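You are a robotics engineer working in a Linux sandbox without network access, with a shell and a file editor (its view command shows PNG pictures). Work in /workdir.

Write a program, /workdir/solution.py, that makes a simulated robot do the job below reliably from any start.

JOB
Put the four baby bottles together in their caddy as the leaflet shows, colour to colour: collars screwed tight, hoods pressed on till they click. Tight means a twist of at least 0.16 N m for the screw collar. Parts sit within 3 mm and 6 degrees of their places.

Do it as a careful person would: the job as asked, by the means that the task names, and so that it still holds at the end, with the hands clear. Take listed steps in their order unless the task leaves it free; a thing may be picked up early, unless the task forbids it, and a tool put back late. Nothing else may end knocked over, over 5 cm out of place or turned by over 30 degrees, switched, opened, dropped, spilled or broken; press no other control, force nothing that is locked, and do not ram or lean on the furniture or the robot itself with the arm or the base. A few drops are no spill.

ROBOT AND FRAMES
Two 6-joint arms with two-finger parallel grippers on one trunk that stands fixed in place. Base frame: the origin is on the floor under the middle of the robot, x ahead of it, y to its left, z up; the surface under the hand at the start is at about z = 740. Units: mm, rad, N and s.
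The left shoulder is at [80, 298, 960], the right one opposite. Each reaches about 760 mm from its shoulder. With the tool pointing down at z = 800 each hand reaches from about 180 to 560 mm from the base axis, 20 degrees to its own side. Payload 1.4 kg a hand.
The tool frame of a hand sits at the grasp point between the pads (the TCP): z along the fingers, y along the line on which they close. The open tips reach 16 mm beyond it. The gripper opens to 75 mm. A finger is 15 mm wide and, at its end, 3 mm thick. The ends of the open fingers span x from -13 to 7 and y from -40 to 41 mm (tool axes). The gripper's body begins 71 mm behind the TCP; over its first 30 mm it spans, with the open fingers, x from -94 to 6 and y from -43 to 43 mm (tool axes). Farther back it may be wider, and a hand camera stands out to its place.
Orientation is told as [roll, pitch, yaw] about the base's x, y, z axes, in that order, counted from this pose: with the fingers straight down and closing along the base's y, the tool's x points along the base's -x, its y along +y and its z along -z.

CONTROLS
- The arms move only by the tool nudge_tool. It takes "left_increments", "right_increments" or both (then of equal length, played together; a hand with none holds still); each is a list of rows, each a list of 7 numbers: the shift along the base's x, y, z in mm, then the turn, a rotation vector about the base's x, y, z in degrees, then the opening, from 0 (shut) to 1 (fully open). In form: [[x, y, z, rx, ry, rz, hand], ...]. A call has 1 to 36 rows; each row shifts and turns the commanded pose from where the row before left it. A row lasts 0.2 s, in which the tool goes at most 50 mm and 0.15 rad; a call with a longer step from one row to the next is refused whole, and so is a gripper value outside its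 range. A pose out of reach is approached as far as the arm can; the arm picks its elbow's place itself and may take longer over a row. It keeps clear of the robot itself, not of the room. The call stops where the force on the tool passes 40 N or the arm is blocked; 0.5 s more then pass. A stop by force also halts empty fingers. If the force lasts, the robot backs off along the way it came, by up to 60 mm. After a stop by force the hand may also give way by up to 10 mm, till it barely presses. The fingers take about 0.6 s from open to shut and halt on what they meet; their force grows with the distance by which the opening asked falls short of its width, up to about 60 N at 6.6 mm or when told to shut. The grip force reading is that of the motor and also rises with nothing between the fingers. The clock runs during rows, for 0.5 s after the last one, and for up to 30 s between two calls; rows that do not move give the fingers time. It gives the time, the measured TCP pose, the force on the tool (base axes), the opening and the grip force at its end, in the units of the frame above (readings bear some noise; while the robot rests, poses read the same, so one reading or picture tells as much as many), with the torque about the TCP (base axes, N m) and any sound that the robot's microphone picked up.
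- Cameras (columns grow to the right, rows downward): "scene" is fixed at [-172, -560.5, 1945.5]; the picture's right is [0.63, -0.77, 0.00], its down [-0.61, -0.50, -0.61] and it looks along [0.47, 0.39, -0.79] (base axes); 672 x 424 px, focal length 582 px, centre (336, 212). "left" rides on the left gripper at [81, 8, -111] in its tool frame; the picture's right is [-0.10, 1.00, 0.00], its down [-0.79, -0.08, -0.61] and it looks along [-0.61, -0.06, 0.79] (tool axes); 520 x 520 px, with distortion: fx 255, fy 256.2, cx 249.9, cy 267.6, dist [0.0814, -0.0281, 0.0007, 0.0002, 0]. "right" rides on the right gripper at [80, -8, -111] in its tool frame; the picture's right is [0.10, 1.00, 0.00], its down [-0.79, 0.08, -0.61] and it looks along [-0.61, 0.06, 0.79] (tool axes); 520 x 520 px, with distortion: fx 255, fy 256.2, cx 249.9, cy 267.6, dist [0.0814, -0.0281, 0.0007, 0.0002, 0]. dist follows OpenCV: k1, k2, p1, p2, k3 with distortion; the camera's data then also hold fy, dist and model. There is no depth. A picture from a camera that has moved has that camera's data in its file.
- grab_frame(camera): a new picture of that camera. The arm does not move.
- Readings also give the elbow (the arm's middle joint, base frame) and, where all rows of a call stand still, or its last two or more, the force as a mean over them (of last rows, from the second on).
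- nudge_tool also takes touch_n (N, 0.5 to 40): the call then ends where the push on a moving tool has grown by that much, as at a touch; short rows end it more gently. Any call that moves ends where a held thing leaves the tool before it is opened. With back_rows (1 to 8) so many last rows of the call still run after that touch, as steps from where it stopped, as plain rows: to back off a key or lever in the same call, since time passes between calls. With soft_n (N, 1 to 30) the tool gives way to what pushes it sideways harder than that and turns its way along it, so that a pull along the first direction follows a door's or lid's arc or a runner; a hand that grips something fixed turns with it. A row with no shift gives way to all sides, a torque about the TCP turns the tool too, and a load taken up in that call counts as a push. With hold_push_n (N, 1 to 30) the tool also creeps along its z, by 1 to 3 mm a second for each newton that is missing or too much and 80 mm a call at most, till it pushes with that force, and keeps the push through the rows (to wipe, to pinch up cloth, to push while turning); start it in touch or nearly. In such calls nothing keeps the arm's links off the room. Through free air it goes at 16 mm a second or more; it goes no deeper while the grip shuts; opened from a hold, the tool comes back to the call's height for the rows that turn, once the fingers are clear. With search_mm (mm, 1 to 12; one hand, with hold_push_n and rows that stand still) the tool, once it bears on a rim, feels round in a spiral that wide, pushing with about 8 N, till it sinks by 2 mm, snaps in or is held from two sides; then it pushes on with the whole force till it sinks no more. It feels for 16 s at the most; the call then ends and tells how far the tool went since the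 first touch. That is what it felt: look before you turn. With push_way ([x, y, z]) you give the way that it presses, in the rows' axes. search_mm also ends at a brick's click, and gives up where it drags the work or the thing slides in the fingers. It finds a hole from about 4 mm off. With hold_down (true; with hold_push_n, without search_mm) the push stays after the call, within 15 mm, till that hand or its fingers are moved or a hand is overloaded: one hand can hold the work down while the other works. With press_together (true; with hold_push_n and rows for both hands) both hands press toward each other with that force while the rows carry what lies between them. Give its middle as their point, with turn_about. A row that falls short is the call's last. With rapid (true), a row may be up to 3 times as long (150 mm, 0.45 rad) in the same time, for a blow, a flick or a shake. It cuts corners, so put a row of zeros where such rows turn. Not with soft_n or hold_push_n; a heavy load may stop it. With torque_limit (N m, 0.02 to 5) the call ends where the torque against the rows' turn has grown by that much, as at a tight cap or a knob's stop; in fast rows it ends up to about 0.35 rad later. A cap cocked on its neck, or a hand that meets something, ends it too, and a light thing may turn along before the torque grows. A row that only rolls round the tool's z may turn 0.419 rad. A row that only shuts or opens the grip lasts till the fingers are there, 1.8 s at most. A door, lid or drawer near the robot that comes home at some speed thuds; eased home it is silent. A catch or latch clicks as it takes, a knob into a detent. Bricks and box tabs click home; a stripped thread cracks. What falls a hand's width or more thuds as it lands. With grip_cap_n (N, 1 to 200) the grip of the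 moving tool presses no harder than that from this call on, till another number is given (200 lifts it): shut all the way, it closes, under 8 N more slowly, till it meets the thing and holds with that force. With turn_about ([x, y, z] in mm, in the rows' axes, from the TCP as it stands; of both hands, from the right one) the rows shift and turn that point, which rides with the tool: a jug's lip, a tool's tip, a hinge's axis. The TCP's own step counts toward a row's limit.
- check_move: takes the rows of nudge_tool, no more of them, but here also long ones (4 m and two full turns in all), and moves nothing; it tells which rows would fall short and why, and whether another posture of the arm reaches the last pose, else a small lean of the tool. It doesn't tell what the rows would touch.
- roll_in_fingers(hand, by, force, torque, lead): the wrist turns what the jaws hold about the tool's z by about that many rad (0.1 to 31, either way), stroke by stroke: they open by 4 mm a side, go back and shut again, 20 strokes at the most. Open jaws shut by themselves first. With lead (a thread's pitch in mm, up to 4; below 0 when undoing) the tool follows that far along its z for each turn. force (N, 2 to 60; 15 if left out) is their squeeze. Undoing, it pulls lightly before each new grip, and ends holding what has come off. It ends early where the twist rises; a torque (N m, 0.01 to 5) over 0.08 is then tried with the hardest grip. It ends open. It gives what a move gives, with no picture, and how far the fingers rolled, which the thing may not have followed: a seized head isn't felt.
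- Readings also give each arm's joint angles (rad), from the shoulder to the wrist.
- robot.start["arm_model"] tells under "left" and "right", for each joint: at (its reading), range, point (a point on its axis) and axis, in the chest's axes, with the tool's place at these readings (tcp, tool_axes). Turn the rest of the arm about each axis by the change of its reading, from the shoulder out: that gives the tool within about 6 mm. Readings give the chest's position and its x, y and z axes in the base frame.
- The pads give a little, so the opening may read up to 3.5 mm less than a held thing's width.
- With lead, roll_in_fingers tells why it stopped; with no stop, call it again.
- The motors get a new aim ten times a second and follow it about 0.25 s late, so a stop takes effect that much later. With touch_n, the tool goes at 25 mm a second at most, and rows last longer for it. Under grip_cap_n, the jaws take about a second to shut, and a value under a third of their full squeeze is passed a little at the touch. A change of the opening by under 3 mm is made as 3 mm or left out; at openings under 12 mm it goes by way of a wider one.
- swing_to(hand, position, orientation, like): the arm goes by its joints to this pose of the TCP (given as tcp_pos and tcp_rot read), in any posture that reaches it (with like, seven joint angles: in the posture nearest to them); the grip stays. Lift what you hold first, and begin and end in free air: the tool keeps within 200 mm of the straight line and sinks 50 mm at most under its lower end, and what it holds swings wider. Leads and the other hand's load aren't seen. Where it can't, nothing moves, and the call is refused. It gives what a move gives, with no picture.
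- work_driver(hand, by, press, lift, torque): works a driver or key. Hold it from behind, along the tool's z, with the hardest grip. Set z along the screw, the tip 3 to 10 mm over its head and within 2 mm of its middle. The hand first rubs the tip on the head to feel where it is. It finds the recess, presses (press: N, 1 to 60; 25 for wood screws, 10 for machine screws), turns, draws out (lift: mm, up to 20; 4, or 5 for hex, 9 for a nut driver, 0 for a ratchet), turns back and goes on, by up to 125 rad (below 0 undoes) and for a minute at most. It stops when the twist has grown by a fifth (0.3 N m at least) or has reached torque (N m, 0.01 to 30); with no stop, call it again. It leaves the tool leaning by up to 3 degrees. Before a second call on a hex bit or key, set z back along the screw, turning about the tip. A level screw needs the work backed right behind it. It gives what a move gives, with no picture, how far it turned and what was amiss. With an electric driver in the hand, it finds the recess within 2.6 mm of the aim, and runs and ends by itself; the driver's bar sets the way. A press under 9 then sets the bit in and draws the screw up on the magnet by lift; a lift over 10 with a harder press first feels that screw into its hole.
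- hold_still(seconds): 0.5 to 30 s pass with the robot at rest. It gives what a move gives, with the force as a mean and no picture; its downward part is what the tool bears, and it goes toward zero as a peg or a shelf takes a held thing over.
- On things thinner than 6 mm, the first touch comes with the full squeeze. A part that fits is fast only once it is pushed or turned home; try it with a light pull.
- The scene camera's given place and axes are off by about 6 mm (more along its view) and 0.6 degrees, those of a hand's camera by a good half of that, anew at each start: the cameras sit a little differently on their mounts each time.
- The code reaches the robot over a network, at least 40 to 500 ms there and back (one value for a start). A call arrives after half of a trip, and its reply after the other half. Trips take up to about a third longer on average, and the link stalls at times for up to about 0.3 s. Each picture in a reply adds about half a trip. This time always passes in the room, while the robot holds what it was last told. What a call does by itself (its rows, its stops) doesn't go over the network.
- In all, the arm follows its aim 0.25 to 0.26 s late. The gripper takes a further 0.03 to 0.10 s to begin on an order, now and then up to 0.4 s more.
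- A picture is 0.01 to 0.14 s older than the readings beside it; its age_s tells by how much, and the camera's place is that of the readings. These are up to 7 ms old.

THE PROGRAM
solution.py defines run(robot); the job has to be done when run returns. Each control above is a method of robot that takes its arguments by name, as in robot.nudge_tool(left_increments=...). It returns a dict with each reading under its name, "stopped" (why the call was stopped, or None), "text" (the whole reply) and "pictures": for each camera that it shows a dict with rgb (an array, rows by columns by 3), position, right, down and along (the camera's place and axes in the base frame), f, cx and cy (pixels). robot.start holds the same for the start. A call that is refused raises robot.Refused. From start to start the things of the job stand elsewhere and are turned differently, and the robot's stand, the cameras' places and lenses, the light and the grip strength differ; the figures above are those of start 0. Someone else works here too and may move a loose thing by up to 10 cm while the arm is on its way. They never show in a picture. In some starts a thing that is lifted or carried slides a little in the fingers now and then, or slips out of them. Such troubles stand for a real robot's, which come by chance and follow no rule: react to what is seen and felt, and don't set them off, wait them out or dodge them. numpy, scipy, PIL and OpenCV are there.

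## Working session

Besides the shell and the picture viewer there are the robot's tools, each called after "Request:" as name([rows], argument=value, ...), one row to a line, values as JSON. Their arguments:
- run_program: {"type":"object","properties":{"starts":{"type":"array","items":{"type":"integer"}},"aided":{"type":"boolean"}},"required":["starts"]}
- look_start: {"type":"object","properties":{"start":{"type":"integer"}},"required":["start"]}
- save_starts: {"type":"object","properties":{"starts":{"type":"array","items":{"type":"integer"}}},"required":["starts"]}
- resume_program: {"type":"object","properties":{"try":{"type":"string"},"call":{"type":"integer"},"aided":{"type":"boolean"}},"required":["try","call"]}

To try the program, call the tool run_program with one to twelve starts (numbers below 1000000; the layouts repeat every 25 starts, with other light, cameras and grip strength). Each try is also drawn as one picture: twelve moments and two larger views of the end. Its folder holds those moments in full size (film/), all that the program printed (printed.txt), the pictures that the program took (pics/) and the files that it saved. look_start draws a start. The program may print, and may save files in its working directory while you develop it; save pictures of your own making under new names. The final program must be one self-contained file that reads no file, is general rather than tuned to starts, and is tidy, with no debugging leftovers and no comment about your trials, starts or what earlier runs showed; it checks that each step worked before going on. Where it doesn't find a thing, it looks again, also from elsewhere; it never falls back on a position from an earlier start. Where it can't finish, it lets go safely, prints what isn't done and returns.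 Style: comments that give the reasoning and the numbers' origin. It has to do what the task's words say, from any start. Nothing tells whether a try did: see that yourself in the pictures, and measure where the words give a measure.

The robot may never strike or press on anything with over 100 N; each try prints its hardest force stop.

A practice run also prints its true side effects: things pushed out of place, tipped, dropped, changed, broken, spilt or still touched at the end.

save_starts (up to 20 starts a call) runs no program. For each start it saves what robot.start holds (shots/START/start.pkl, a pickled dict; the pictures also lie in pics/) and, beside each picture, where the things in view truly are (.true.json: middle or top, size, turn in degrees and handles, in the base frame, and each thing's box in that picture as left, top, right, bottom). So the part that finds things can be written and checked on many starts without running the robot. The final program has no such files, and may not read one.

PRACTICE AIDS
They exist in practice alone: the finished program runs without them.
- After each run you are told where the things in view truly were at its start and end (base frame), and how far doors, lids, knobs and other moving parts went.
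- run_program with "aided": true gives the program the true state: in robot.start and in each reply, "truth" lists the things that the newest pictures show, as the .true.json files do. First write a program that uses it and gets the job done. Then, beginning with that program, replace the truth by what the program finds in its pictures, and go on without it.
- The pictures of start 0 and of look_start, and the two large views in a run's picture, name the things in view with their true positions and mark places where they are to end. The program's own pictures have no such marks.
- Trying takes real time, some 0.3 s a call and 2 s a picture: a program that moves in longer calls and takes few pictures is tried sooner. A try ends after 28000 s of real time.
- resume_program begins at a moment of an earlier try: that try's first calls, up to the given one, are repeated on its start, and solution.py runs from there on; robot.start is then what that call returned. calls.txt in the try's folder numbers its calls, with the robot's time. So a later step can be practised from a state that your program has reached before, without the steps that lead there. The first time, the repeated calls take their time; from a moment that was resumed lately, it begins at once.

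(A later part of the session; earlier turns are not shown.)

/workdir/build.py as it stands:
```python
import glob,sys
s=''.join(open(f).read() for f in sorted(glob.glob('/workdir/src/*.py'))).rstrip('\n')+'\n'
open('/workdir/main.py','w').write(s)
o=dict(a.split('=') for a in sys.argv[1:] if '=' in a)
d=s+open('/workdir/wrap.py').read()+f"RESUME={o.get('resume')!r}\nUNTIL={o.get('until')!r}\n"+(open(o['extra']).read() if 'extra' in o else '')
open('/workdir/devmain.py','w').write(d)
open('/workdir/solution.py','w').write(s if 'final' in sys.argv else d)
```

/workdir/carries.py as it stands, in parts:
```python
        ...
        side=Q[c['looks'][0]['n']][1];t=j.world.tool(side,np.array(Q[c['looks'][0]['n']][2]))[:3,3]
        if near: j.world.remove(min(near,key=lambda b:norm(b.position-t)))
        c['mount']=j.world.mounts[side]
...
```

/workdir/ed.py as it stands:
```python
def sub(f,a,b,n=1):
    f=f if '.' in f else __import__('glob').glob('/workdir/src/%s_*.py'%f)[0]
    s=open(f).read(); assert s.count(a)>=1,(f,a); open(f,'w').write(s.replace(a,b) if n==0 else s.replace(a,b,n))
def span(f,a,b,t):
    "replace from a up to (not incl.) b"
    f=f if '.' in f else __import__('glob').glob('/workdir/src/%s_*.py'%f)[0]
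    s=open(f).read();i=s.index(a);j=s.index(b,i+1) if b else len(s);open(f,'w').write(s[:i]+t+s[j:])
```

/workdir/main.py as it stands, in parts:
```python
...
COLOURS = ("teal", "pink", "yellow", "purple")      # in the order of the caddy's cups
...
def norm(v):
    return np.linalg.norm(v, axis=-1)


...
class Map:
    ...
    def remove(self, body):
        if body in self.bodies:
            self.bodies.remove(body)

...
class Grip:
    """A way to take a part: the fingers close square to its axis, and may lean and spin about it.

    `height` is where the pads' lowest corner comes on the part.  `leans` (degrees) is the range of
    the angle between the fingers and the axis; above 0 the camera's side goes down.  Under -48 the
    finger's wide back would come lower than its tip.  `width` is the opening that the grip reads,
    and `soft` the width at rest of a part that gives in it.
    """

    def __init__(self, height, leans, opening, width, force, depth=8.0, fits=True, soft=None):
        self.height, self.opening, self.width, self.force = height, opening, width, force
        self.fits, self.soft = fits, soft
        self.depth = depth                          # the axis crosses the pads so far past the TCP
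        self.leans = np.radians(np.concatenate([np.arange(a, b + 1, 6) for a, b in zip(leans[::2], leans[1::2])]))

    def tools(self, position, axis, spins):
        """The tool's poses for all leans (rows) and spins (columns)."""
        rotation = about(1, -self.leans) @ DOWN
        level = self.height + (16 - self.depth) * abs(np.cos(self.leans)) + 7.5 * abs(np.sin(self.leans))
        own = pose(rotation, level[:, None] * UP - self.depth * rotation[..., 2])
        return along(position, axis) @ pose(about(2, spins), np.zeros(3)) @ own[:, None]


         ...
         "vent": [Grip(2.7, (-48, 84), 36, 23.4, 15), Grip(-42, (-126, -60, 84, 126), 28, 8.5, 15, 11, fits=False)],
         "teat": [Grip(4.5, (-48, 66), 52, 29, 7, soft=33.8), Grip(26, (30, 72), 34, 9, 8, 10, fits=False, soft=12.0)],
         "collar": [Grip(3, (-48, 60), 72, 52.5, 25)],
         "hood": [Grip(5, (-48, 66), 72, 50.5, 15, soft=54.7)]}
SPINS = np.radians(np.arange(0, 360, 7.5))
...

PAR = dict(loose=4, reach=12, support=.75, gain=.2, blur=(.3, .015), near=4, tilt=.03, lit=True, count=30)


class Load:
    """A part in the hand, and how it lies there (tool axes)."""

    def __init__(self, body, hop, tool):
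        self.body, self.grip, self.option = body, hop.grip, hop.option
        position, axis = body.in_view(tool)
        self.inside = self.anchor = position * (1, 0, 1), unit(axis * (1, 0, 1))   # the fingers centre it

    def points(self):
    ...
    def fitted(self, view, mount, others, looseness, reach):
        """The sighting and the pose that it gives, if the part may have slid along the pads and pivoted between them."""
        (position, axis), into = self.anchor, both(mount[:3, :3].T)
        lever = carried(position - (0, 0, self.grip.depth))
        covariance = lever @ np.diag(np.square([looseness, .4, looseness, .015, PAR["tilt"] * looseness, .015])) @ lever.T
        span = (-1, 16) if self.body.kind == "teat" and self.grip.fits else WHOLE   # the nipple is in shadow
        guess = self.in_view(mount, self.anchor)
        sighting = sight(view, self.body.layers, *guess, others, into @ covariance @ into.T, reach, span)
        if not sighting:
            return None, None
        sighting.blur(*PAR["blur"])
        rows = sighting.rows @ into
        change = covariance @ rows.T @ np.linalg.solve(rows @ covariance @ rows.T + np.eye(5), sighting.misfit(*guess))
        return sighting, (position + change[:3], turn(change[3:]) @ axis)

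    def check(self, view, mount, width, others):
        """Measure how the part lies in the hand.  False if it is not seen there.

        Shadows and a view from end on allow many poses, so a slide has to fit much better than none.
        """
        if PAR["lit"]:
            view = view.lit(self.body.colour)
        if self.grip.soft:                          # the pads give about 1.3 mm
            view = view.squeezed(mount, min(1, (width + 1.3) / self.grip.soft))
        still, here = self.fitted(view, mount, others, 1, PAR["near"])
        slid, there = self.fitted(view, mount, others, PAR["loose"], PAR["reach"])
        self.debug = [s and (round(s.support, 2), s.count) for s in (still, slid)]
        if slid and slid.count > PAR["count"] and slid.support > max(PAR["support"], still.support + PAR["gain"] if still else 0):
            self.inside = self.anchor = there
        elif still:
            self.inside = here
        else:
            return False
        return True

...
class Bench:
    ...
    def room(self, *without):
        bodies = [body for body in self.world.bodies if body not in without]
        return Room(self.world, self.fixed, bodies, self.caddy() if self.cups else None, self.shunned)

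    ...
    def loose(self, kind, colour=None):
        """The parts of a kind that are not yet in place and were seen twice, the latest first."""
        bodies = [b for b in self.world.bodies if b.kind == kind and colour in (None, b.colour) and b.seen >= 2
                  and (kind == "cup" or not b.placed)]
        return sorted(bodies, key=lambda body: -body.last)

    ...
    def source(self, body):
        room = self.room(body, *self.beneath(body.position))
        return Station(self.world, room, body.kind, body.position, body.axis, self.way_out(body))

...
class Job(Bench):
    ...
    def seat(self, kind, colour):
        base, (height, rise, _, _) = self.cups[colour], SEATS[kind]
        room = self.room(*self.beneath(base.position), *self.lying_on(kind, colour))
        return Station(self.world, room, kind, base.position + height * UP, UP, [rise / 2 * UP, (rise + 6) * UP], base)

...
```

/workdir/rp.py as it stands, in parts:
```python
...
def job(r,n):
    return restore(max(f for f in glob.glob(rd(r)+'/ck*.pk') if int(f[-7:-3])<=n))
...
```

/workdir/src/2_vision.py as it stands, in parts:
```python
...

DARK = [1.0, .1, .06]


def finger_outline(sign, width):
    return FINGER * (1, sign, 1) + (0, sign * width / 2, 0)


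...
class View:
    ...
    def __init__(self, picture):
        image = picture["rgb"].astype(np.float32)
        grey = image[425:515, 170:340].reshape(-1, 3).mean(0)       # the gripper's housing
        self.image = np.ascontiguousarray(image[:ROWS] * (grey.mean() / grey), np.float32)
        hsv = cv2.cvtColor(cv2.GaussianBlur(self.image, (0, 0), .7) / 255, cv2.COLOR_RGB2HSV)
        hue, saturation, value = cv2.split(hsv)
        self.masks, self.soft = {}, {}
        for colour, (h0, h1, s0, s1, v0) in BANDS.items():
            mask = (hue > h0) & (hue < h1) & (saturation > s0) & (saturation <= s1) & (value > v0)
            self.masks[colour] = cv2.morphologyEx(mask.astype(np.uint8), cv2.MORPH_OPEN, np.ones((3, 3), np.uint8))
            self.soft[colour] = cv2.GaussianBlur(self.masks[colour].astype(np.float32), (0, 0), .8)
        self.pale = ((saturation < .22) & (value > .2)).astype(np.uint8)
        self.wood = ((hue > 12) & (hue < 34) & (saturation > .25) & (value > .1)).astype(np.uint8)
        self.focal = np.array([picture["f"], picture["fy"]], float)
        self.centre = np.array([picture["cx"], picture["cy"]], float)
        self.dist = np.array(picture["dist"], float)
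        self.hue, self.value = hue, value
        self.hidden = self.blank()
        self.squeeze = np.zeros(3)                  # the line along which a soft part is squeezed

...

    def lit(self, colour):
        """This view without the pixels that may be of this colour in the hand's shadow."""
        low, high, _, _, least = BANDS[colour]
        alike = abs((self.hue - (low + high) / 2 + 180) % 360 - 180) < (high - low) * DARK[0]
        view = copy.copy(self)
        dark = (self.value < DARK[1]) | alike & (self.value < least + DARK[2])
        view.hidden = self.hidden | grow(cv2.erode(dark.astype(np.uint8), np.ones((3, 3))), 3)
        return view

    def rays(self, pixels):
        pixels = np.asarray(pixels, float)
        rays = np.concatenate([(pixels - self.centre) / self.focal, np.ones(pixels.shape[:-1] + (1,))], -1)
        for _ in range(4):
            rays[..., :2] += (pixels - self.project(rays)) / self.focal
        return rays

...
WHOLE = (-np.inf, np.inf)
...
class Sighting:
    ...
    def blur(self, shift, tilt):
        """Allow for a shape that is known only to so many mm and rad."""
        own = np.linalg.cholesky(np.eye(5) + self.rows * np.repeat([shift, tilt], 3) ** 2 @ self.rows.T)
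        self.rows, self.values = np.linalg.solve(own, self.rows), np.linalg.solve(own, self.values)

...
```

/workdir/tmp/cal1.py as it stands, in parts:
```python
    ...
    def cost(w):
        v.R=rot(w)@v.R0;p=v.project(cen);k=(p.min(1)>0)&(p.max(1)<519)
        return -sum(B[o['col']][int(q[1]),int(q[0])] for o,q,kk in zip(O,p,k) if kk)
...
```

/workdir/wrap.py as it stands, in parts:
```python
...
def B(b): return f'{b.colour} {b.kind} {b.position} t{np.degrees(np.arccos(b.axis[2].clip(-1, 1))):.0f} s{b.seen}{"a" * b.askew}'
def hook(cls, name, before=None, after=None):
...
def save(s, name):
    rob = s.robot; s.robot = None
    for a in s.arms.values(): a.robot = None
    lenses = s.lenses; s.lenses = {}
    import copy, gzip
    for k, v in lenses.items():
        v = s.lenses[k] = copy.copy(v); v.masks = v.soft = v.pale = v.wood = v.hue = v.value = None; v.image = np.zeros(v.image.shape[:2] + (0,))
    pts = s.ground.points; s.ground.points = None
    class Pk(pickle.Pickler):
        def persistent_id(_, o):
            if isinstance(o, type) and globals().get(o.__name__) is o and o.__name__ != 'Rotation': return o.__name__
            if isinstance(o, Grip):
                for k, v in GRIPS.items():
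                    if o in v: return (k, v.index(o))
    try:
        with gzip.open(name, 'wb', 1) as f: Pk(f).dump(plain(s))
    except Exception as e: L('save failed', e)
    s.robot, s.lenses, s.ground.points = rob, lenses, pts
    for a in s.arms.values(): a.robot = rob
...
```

View /workdir/tmp/a.png

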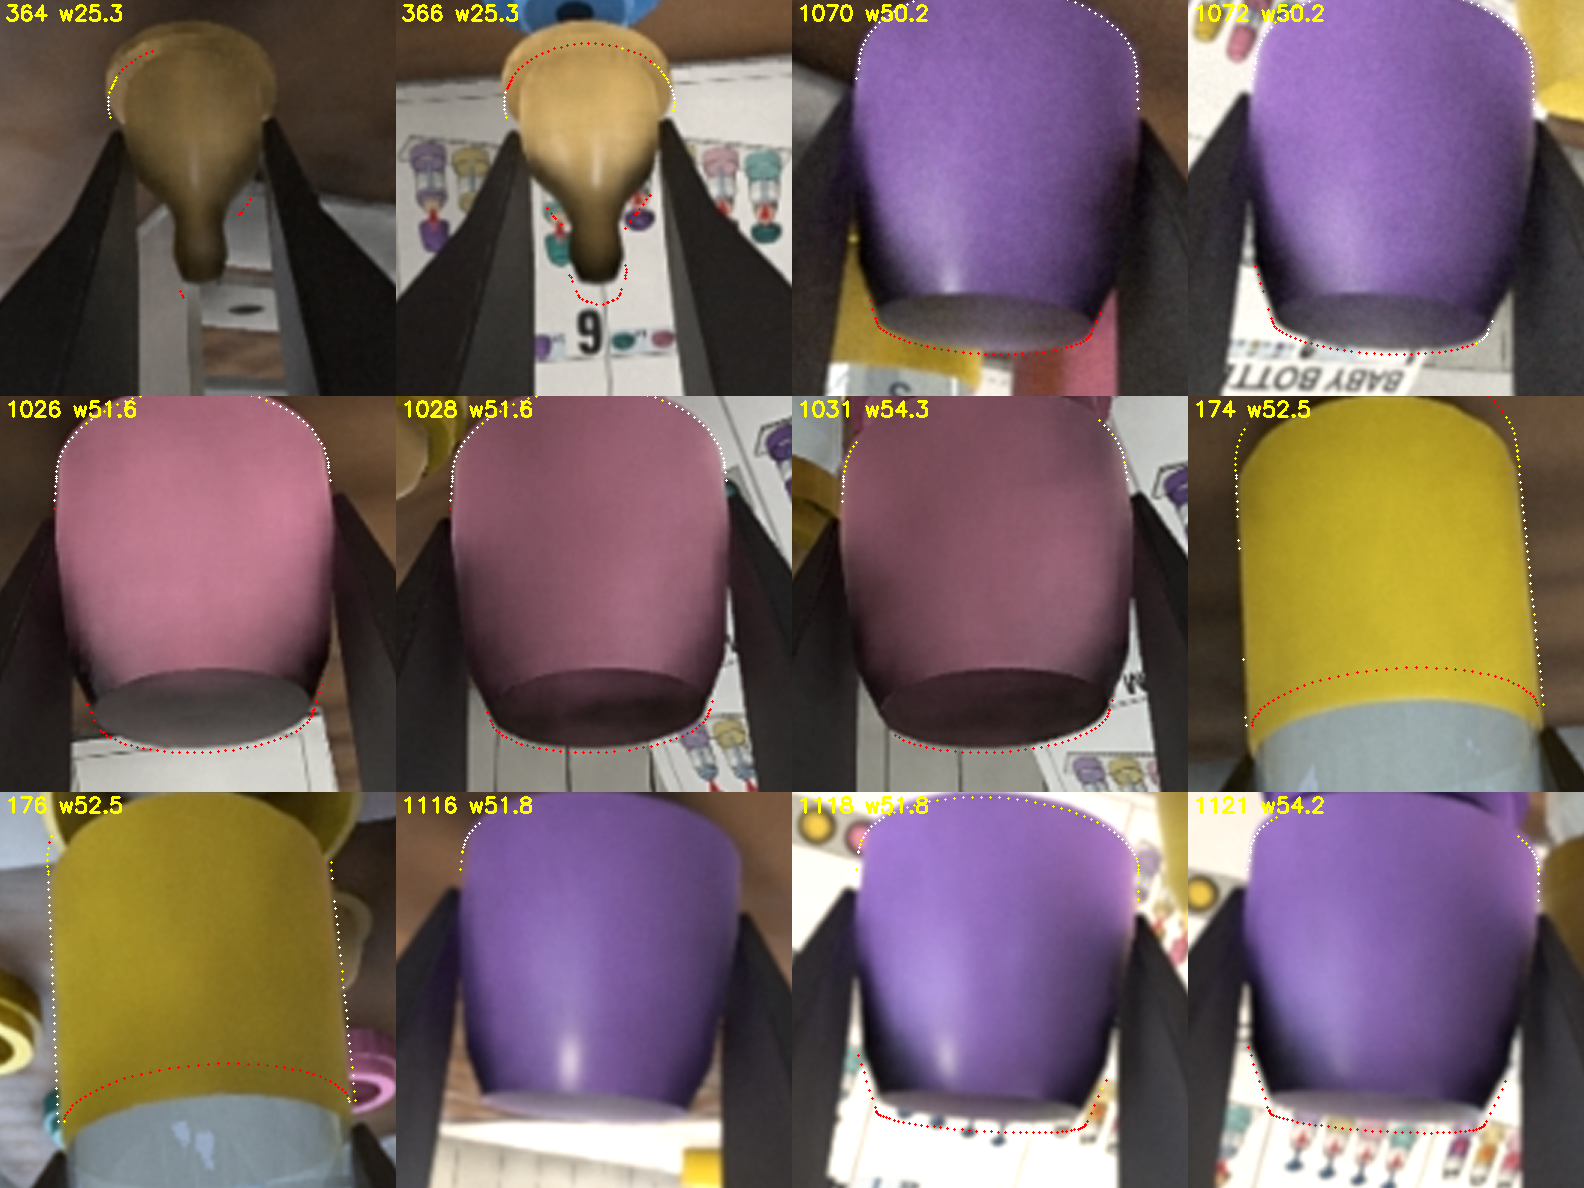

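```bash
cd /workdir && cat > tmp/e.py <<'EOF'
from ed import *
sub('6','''        span = (-1, 16) if self.body.kind == "teat" and self.grip.fits else WHOLE   # the nipple is in shadow
''','')
sub('6','into @ covariance @ into.T, reach, span)','into @ covariance @ into.T, reach, self.grip.span)')
sub('6','fits=True, soft=None):','fits=True, soft=None, span=WHOLE):')
sub('6','self.fits, self.soft = fits, soft','self.fits, self.soft, self.span = fits, soft, span')
sub('6','soft=33.8)','soft=33.8, span=(-1, 16))')
sub('6','soft=54.7)','soft=54.7, span=(-1, 36))')
sub('6','''    and `soft` the width at rest of a part that gives in it.''','''    and `soft` the width at rest of a part that gives in it.  Outside `span` the held part lies in the
    hand's shadow or mirrors the room.''')
sub('carries.py','if near: j.world.remove(min(near,key=lambda b:norm(b.position-t)))','[j.world.remove(b) for b in near if norm(b.position-t)<120]')
EOF
./py tmp/e.py && python3 build.py && ./py carries.py 044 043 && time ./py inhand.py gain=.2 gain=.12 gain=.2,lit=False gain=.2,near=6 gain=.2,near=9 'blur=(.15,.008)' 'loose=3,tilt=.04'
```

```text
144 510
{'gain': 0.2}
  bottle  n35 seen 1.00 still: mm [1.2 2.3 4.8] deg [0.6 1.  1.9] | slid: mm [2.5 3.6 4.9] deg [1.8 3.2 4.5]
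  collar  n23 seen 0.97 still: mm [0.8 1.8 2.5] deg [0.4 0.9 2.5] | slid: mm [1.4 2.6 3. ] deg [1.5 2.4 3.2]
  hood    n28 seen 0.84 still: mm [0.9 2.1 4.3] deg [0.7 1.7 3.1] | slid: mm [2.5 3.9 4.5] deg [3.5 5.2 7.1]
  teat    n24 seen 0.76 still: mm [0.8 1.7 3.1] deg [0.7 2.1 2.3] | slid: mm [2.5 3.8 4.6] deg [3.4 5.1 5.5]
  teat2   n1 seen 1.00 still: mm [4.9 4.9 4.9] deg [2.9 2.9 2.9] | slid: mm [5.2 5.2 5.2] deg [0.5 0.5 0.5]
  vent    n27 seen 0.91 still: mm [1.  2.2 7.7] deg [0.8 1.6 6.6] | slid: mm [2.7 3.1 4.1] deg [4.3 6.  7.8]
  vent2   n6 seen 0.92 still: mm [1.  1.6 1.7] deg [0.5 0.8 0.9] | slid: mm [3.  5.7 6.9] deg [2.4 4.9 6. ]
{'gain': 0.12}
  bottle  n35 seen 1.00 still: mm [1.2 2.3 4.8] deg [0.6 1.  1.9] | slid: mm [2.5 3.6 4.9] deg [1.8 3.2 4.5]
  collar  n23 seen 0.97 still: mm [0.8 1.8 2.5] deg [0.4 0.9 2.5] | slid: mm [1.3 2.4 2.9] deg [1.5 2.2 3.1]
  hood    n28 seen 0.84 still: mm [0.9 2.1 4.3] deg [0.7 1.7 3.1] | slid: mm [2.4 3.9 4.5] deg [3.4 5.2 7.1]
  teat    n24 seen 0.76 still: mm [0.8 1.8 3.1] deg [0.7 2.1 2.8] | slid: mm [2.5 3.8 4.6] deg [3.4 5.1 5.5]
  teat2   n1 seen 1.00 still: mm [4.9 4.9 4.9] deg [2.9 2.9 2.9] | slid: mm [5. 5. 5.] deg [2.8 2.8 2.8]
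  vent    n27 seen 0.91 still: mm [1.  2.8 7.7] deg [ 0.8  1.6 15.2] | slid: mm [2.  3.  3.4] deg [3.4 5.5 7.8]
  vent2   n6 seen 0.92 still: mm [1.  1.6 1.7] deg [0.5 0.8 0.9] | slid: mm [3.  5.7 6.9] deg [2.4 4.9 6. ]
{'gain': 0.2, 'lit': False}
  bottle  n35 seen 1.00 still: mm [1.2 2.3 4.8] deg [0.6 1.1 1.9] | slid: mm [2.5 3.6 4.9] deg [1.8 3.2 4.5]
  collar  n23 seen 0.97 still: mm [1.  2.  2.6] deg [0.5 1.3 2.6] | slid: mm [1.7 2.  3.3] deg [1.5 2.5 4.1]
  hood    n28 seen 0.84 still: mm [0.9 2.1 4.3] deg [0.6 1.7 3.1] | slid: mm [2.8 3.9 4.6] deg [3.6 5.3 7. ]
  teat    n24 seen 0.96 still: mm [0.9 1.8 3.1] deg [1.  2.1 2.2] | slid: mm [2.2 3.1 4.4] deg [3.1 4.1 5.4]
  teat2   n1 seen 1.00 still: mm [4.8 4.8 4.8] deg [2.6 2.6 2.6] | slid: mm [5.1 5.1 5.1] deg [1.8 1.8 1.8]
  vent    n27 seen 0.90 still: mm [1.  2.2 7.7] deg [0.8 1.6 7.5] | slid: mm [2.7 3.2 4.4] deg [4.1 6.  7.3]
  vent2   n6 seen 0.92 still: mm [1.  1.6 1.7] deg [0.6 0.9 0.9] | slid: mm [3.  4.8 5.6] deg [4.2 6.1 6.6]
{'gain': 0.2, 'near': 6}
  bottle  n35 seen 1.00 still: mm [1.2 2.3 4.3] deg [0.5 1.  1.9] | slid: mm [2.3 3.2 4.6] deg [1.8 2.9 4.5]
  collar  n23 seen 1.00 still: mm [0.9 2.2 2.7] deg [0.5 1.4 2.9] | slid: mm [1.5 2.5 3. ] deg [1.5 2.2 3. ]
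  hood    n28 seen 0.84 still: mm [0.9 2.1 4.3] deg [0.7 1.7 3.1] | slid: mm [2.7 4.  4.9] deg [4.4 5.8 7.3]
  teat    n24 seen 0.80 still: mm [0.8 1.8 3.1] deg [0.7 2.1 2.3] | slid: mm [2.8 3.8 4.6] deg [3.7 5.  5.9]
  teat2   n1 seen 1.00 still: mm [4.2 4.2 4.2] deg [1.8 1.8 1.8] | slid: mm [5.1 5.1 5.1] deg [0.3 0.3 0.3]
  vent    n27 seen 0.94 still: mm [1.2 2.2 9.3] deg [0.8 1.7 7.3] | slid: mm [2.7 3.1 4.1] deg [4.  5.6 8.2]
  vent2   n6 seen 0.92 still: mm [1.  1.6 1.8] deg [0.5 0.8 0.9] | slid: mm [1.6 3.6 5.2] deg [2.5 4.9 5.9]
{'gain': 0.2, 'near': 9}
  bottle  n35 seen 1.00 still: mm [1.2 2.3 4.3] deg [0.6 1.  1.9] | slid: mm [2.6 3.4 4.8] deg [1.9 3.2 4.9]
  collar  n23 seen 1.00 still: mm [0.9 2.2 2.8] deg [0.5 1.4 3.5] | slid: mm [1.5 2.6 3. ] deg [1.5 2.2 2.9]
  hood    n28 seen 0.83 still: mm [0.9 2.1 4.3] deg [0.7 1.7 3.1] | slid: mm [2.7 4.  4.8] deg [4.3 5.6 7.6]
  teat    n24 seen 0.79 still: mm [0.8 1.8 3.1] deg [0.7 2.1 2.3] | slid: mm [2.6 3.8 4.6] deg [3.8 5.3 6.5]
  teat2   n1 seen 1.00 still: mm [4.2 4.2 4.2] deg [1.7 1.7 1.7] | slid: mm [5.1 5.1 5.1] deg [0.2 0.2 0.2]
  vent    n27 seen 0.93 still: mm [1.2 2.2 7.7] deg [0.8 1.8 7.3] | slid: mm [2.7 3.1 3.5] deg [4.4 6.5 8.2]
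  vent2   n6 seen 0.92 still: mm [1.  1.6 1.7] deg [0.5 0.8 0.9] | slid: mm [1.6 3.6 5.3] deg [2.5 4.9 6.1]
{'blur': (0.15, 0.008)}
  bottle  n35 seen 1.00 still: mm [1.2 2.3 4.8] deg [0.5 1.2 2.1] | slid: mm [2.4 3.6 5. ] deg [1.3 2.8 4.3]
  collar  n23 seen 0.97 still: mm [0.9 1.9 2.6] deg [0.4 0.9 2.9] | slid: mm [1.3 2.7 3. ] deg [0.8 1.2 3. ]
  hood    n28 seen 0.84 still: mm [0.9 2.2 4.4] deg [0.7 1.9 3.5] | slid: mm [2.5 3.9 4.5] deg [3.3 5.2 7.1]
  teat    n24 seen 0.76 still: mm [0.9 1.8 3.3] deg [0.8 2.4 2.7] | slid: mm [2.4 3.8 4.6] deg [3.4 5.  5.5]
  teat2   n1 seen 1.00 still: mm [4.9 4.9 4.9] deg [2.9 2.9 2.9] | slid: mm [5.2 5.2 5.2] deg [0.7 0.7 0.7]
  vent    n27 seen 0.91 still: mm [1.1 2.3 7.7] deg [1.  2.1 7.2] | slid: mm [2.7 3.1 4.1] deg [4.  6.  7.7]
  vent2   n6 seen 0.92 still: mm [1.1 1.7 1.8] deg [0.6 0.9 1.1] | slid: mm [3.1 5.8 6.9] deg [2.1 4.7 5.8]
{'loose': 3, 'tilt': 0.04}
  bottle  n35 seen 1.00 still: mm [1.2 2.4 4.8] deg [0.6 1.2 2.2] | slid: mm [2.2 3.3 4.8] deg [0.9 2.8 4. ]
  collar  n23 seen 0.97 still: mm [0.8 1.8 2.5] deg [0.4 0.9 2.8] | slid: mm [1.6 2.7 3.1] deg [1.  1.6 2.4]
  hood    n28 seen 0.82 still: mm [0.9 1.6 3. ] deg [0.7 1.8 4. ] | slid: mm [2.8 4.1 4.8] deg [3.2 4.9 6.3]
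  teat    n24 seen 0.77 still: mm [0.9 1.8 3.1] deg [1.1 2.4 2.8] | slid: mm [2.5 3.9 4.6] deg [3.2 4.3 5.5]
  teat2   n1 seen 1.00 still: mm [4.9 4.9 4.9] deg [2.9 2.9 2.9] | slid: mm [5.4 5.4 5.4] deg [1.1 1.1 1.1]
  vent    n27 seen 0.91 still: mm [1.  2.4 7.3] deg [ 1.   2.  10.8] | slid: mm [2.7 3.1 4.3] deg [3.6 5.5 7.6]
  vent2   n6 seen 0.92 still: mm [1.  1.5 1.7] deg [0.8 1.1 1.5] | slid: mm [3.  4.9 5.4] deg [1.9 4.3 5.1]
real	1m44.521s
user	1m43.747s
sys	0m0.103s
```

```bash
cd /workdir && cat > tmp/e.py <<'EOF'
from ed import *
sub('2','        self.hue, self.value = hue, value\n','')
span('2','    def lit(self, colour):','    def rays(','')
sub('2','DARK = [1.0, .1, .06]\n\n\ndef finger','def finger')
span('6','PAR = dict','class Load','')
sub('6','PAR["tilt"] *','.035 *')
sub('6','sighting.blur(*PAR["blur"])','sighting.blur(.2, .01)')
sub('6','''        if PAR["lit"]:
            view = view.lit(self.body.colour)
''','')
sub('6','1, PAR["near"])','1, 6)')
sub('6','PAR["loose"], PAR["reach"])','3.5, 12)')
sub('6','''        self.debug = [s and (round(s.support, 2), s.count) for s in (still, slid)]
''','')
sub('6','slid.count > PAR["count"] and slid.support > max(PAR["support"], still.support + PAR["gain"] if still else 0)','slid.count > 30 and slid.support > max(.75, still.support + .2 if still else 0)')
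sub('wrap.py',''' {str(l.debug).replace("np.float64","").replace("np.int64","")}\'''',''' {" ".join(DBG[-2:])}\'''')
sub('wrap.py','def install():','''DBG = []
def install():
    hook(Load, 'fitted', after=lambda s, r, *a: DBG.append(f'{r[0].support:.2f}/{r[0].count}' if r[0] else '-'))''')
sub('wrap.py',' = v.hue = v.value','')
EOF
./py tmp/e.py && python3 build.py && cat > tmp/h6.py <<'EOF'
from rp import *
j=job('044_start3',1097)
for b in j.world.bodies: print(M.B(b),b.layers if b.placed else '')
b=j.loose('hood','teal')[0];s=j.source(b);t=j.seat('hood','teal')
print(s.cost.round(1),t.cost.round(1))
print('---')
j=job('044_start6',210)
for c in j.cups.values(): print(M.B(c))
for b in j.loose('vent'):
    s=j.source(b);print(M.B(b),s.cost.min())
for c in COLOURS:
    t=j.seat('vent',c);print(c,t.cost.round(1)[np.isfinite(t.cost)],[ (o[0].side[0],int(np.degrees(o[0].grip.leans[o[1]]))) for o,x in zip(t.options,t.cost) if x<99])
EOF
./py tmp/h6.py
```

```text
purple bottle [ 519.6  -137.51  747.88] t0 s119 [('bottle', 'purple', 0.0), ('cup', 'purple', -8.0), ('collar', 'purple', 89.5), ('hood', 'purple', 100.5)]
teal bottle [506.98 108.27 747.9 ] t1 s109 [('bottle', 'teal', 0.0), ('cup', 'teal', -8.0), ('teat', 'tan', 101.5), ('collar', 'teal', 89.5)]
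pink bottle [511.72  25.62 747.75] t0 s113 [('bottle', 'pink', 0.0), ('cup', 'pink', -8.0), ('teat', 'tan', 101.5), ('collar', 'pink', 89.5)]
yellow bottle [515.15 -56.59 747.9 ] t0 s128 [('bottle', 'yellow', 0.0), ('cup', 'yellow', -8.0), ('collar', 'yellow', 89.5), ('hood', 'yellow', 100.5)]
teal hood [502.82 110.75 850.37] t21 s13a 
teal hood [531.47 120.97 849.96] t55 s1a 
pink hood [511.64  33.21 861.29] t128 s2a 
pink hood [610.87  44.59 740.01] t0 s1 
[inf inf inf inf inf inf inf 3.4 3.4 3.4 3.4 2.2 2.3 3.6 2.4 2.6 2.7 4.2 4.3 4.6 inf inf inf inf inf inf inf inf inf inf inf inf inf inf 2.4 2.5 2.7 4.1 4.3 4.5] [inf inf inf inf inf inf inf inf inf inf inf inf inf inf inf inf inf inf inf inf inf inf inf inf inf inf inf inf inf inf inf inf inf inf inf inf inf inf inf inf]
---
teal bottle [509.73 -86.35 747.65] t0 s8
pink bottle [427.98 -88.62 747.77] t0 s5
yellow bottle [346.63 -91.23 747.93] t0 s2
purple bottle [264.25 -91.75 748.22] t0 s5
blue vent [ 277.96 -490.09  756.17] t72 s10 inf
blue vent [ 559.12 -396.55  758.86] t78 s13 inf
blue vent [ 342.73 -376.29  759.48] t79 s8 inf
teal [2.1 0.4 0.5 0.6 0.8 1.  1.2 1.4 1.7 1.  0.8 0.7 0.6 0.5 0.5 0.9 0.5 0.1 0.2 0.3 0.4 0.5 0.6 0.8 1.  1.2 1.4 1.7] [('l', -48), ('l', 42), ('l', 48), ('l', 54), ('l', 59), ('l', 66), ('l', 72), ('l', 78), ('l', 84), ('r', -48), ('r', -42), ('r', -36), ('r', -29), ('r', -24), ('r', -18), ('r', -12), ('r', 18), ('r', 24), ('r', 29), ('r', 36), ('r', 42), ('r', 48), ('r', 54), ('r', 59), ('r', 66), ('r', 72), ('r', 78), ('r', 84)]
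pink [1.  0.9 0.8 0.7 1.4 0.2 0.3 0.4 0.5 0.6 0.8 1.  1.2 1.4 1.7 1.  0.8 0.7 0.5 0.4 0.4 0.3 0.3 0.4 0.2 0.  0.1 0.1 0.2 0.3 0.4 0.5 0.6 0.8 1.  1.2 1.4 1.7] [('l', -48), ('l', -42), ('l', -36), ('l', -29), ('l', -24), ('l', 29), ('l', 36), ('l', 42), ('l', 48), ('l', 54), ('l', 59), ('l', 66), ('l', 72), ('l', 78), ('l', 84), ('r', -48), ('r', -42), ('r', -36), ('r', -29), ('r', -24), ('r', -18), ('r', -12), ('r', -6), ('r', 0), ('r', 6), ('r', 12), ('r', 18), ('r', 24), ('r', 29), ('r', 36), ('r', 42), ('r', 48), ('r', 54), ('r', 59), ('r', 66), ('r', 72), ('r', 78), ('r', 84)]
yellow [1.  0.9 0.7 0.6 0.5 0.5 0.6 0.1 0.1 0.2 0.3 0.4 0.5 0.6 0.8 1.  1.2 1.6 2.5 0.9 0.8 0.6 0.5 0.4 0.3 0.2 0.2 0.  0.  0.  0.1 0.1 0.2 0.3 0.4 0.5 0.7 0.9 1.1 1.3 1.5 2.2] [('l', -48), ('l', -42), ('l', -36), ('l', -29), ('l', -24), ('l', -18), ('l', -12), ('l', 18), ('l', 24), ('l', 29), ('l', 36), ('l', 42), ('l', 48), ('l', 54), ('l', 59), ('l', 66), ('l', 72), ('l', 78), ('l', 84), ('r', -48), ('r', -42), ('r', -36), ('r', -29), ('r', -24), ('r', -18), ('r', -12), ('r', -6), ('r', 0), ('r', 6), ('r', 12), ('r', 18), ('r', 24), ('r', 29), ('r', 36), ('r', 42), ('r', 48), ('r', 54), ('r', 59), ('r', 66), ('r', 72), ('r', 78), ('r', 84)]
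purple [1.  0.8 0.7 0.6 0.5 0.4 0.4 0.4 0.9 0.  0.1 0.1 0.2 0.3 0.4 0.5 0.6 0.8 1.  1.2 1.8 2.6 0.9 0.7 0.6 0.5 0.4 0.3 0.2 0.1 0.  0.  0.  0.1 0.1 0.2 0.3 0.4 0.6 0.8 1.  1.3
 1.7 2.5 4. ] [('l', -48), ('l', -42), ('l', -36), ('l', -29), ('l', -24), ('l', -18), ('l', -12), ('l', -6), ('l', 0), ('l', 12), ('l', 18), ('l', 24), ('l', 29), ('l', 36), ('l', 42), ('l', 48), ('l', 54), ('l', 59), ('l', 66), ('l', 72), ('l', 78), ('l', 84), ('r', -48), ('r', -42), ('r', -36), ('r', -29), ('r', -24), ('r', -18), ('r', -12), ('r', -6), ('r', 0), ('r', 6), ('r', 12), ('r', 18), ('r', 24), ('r', 29), ('r', 36), ('r', 42), ('r', 48), ('r', 54), ('r', 59), ('r', 66), ('r', 72), ('r', 78), ('r', 84)]
```

```bash
cd /workdir && wc -l src/*.py
```

```text
   195 src/1_base.py
   355 src/2_vision.py
   406 src/3_map.py
   149 src/4_room.py
   209 src/5_arm.py
   175 src/6_plan.py
   299 src/7_bench.py
   342 src/8_job.py
  2130 total
```

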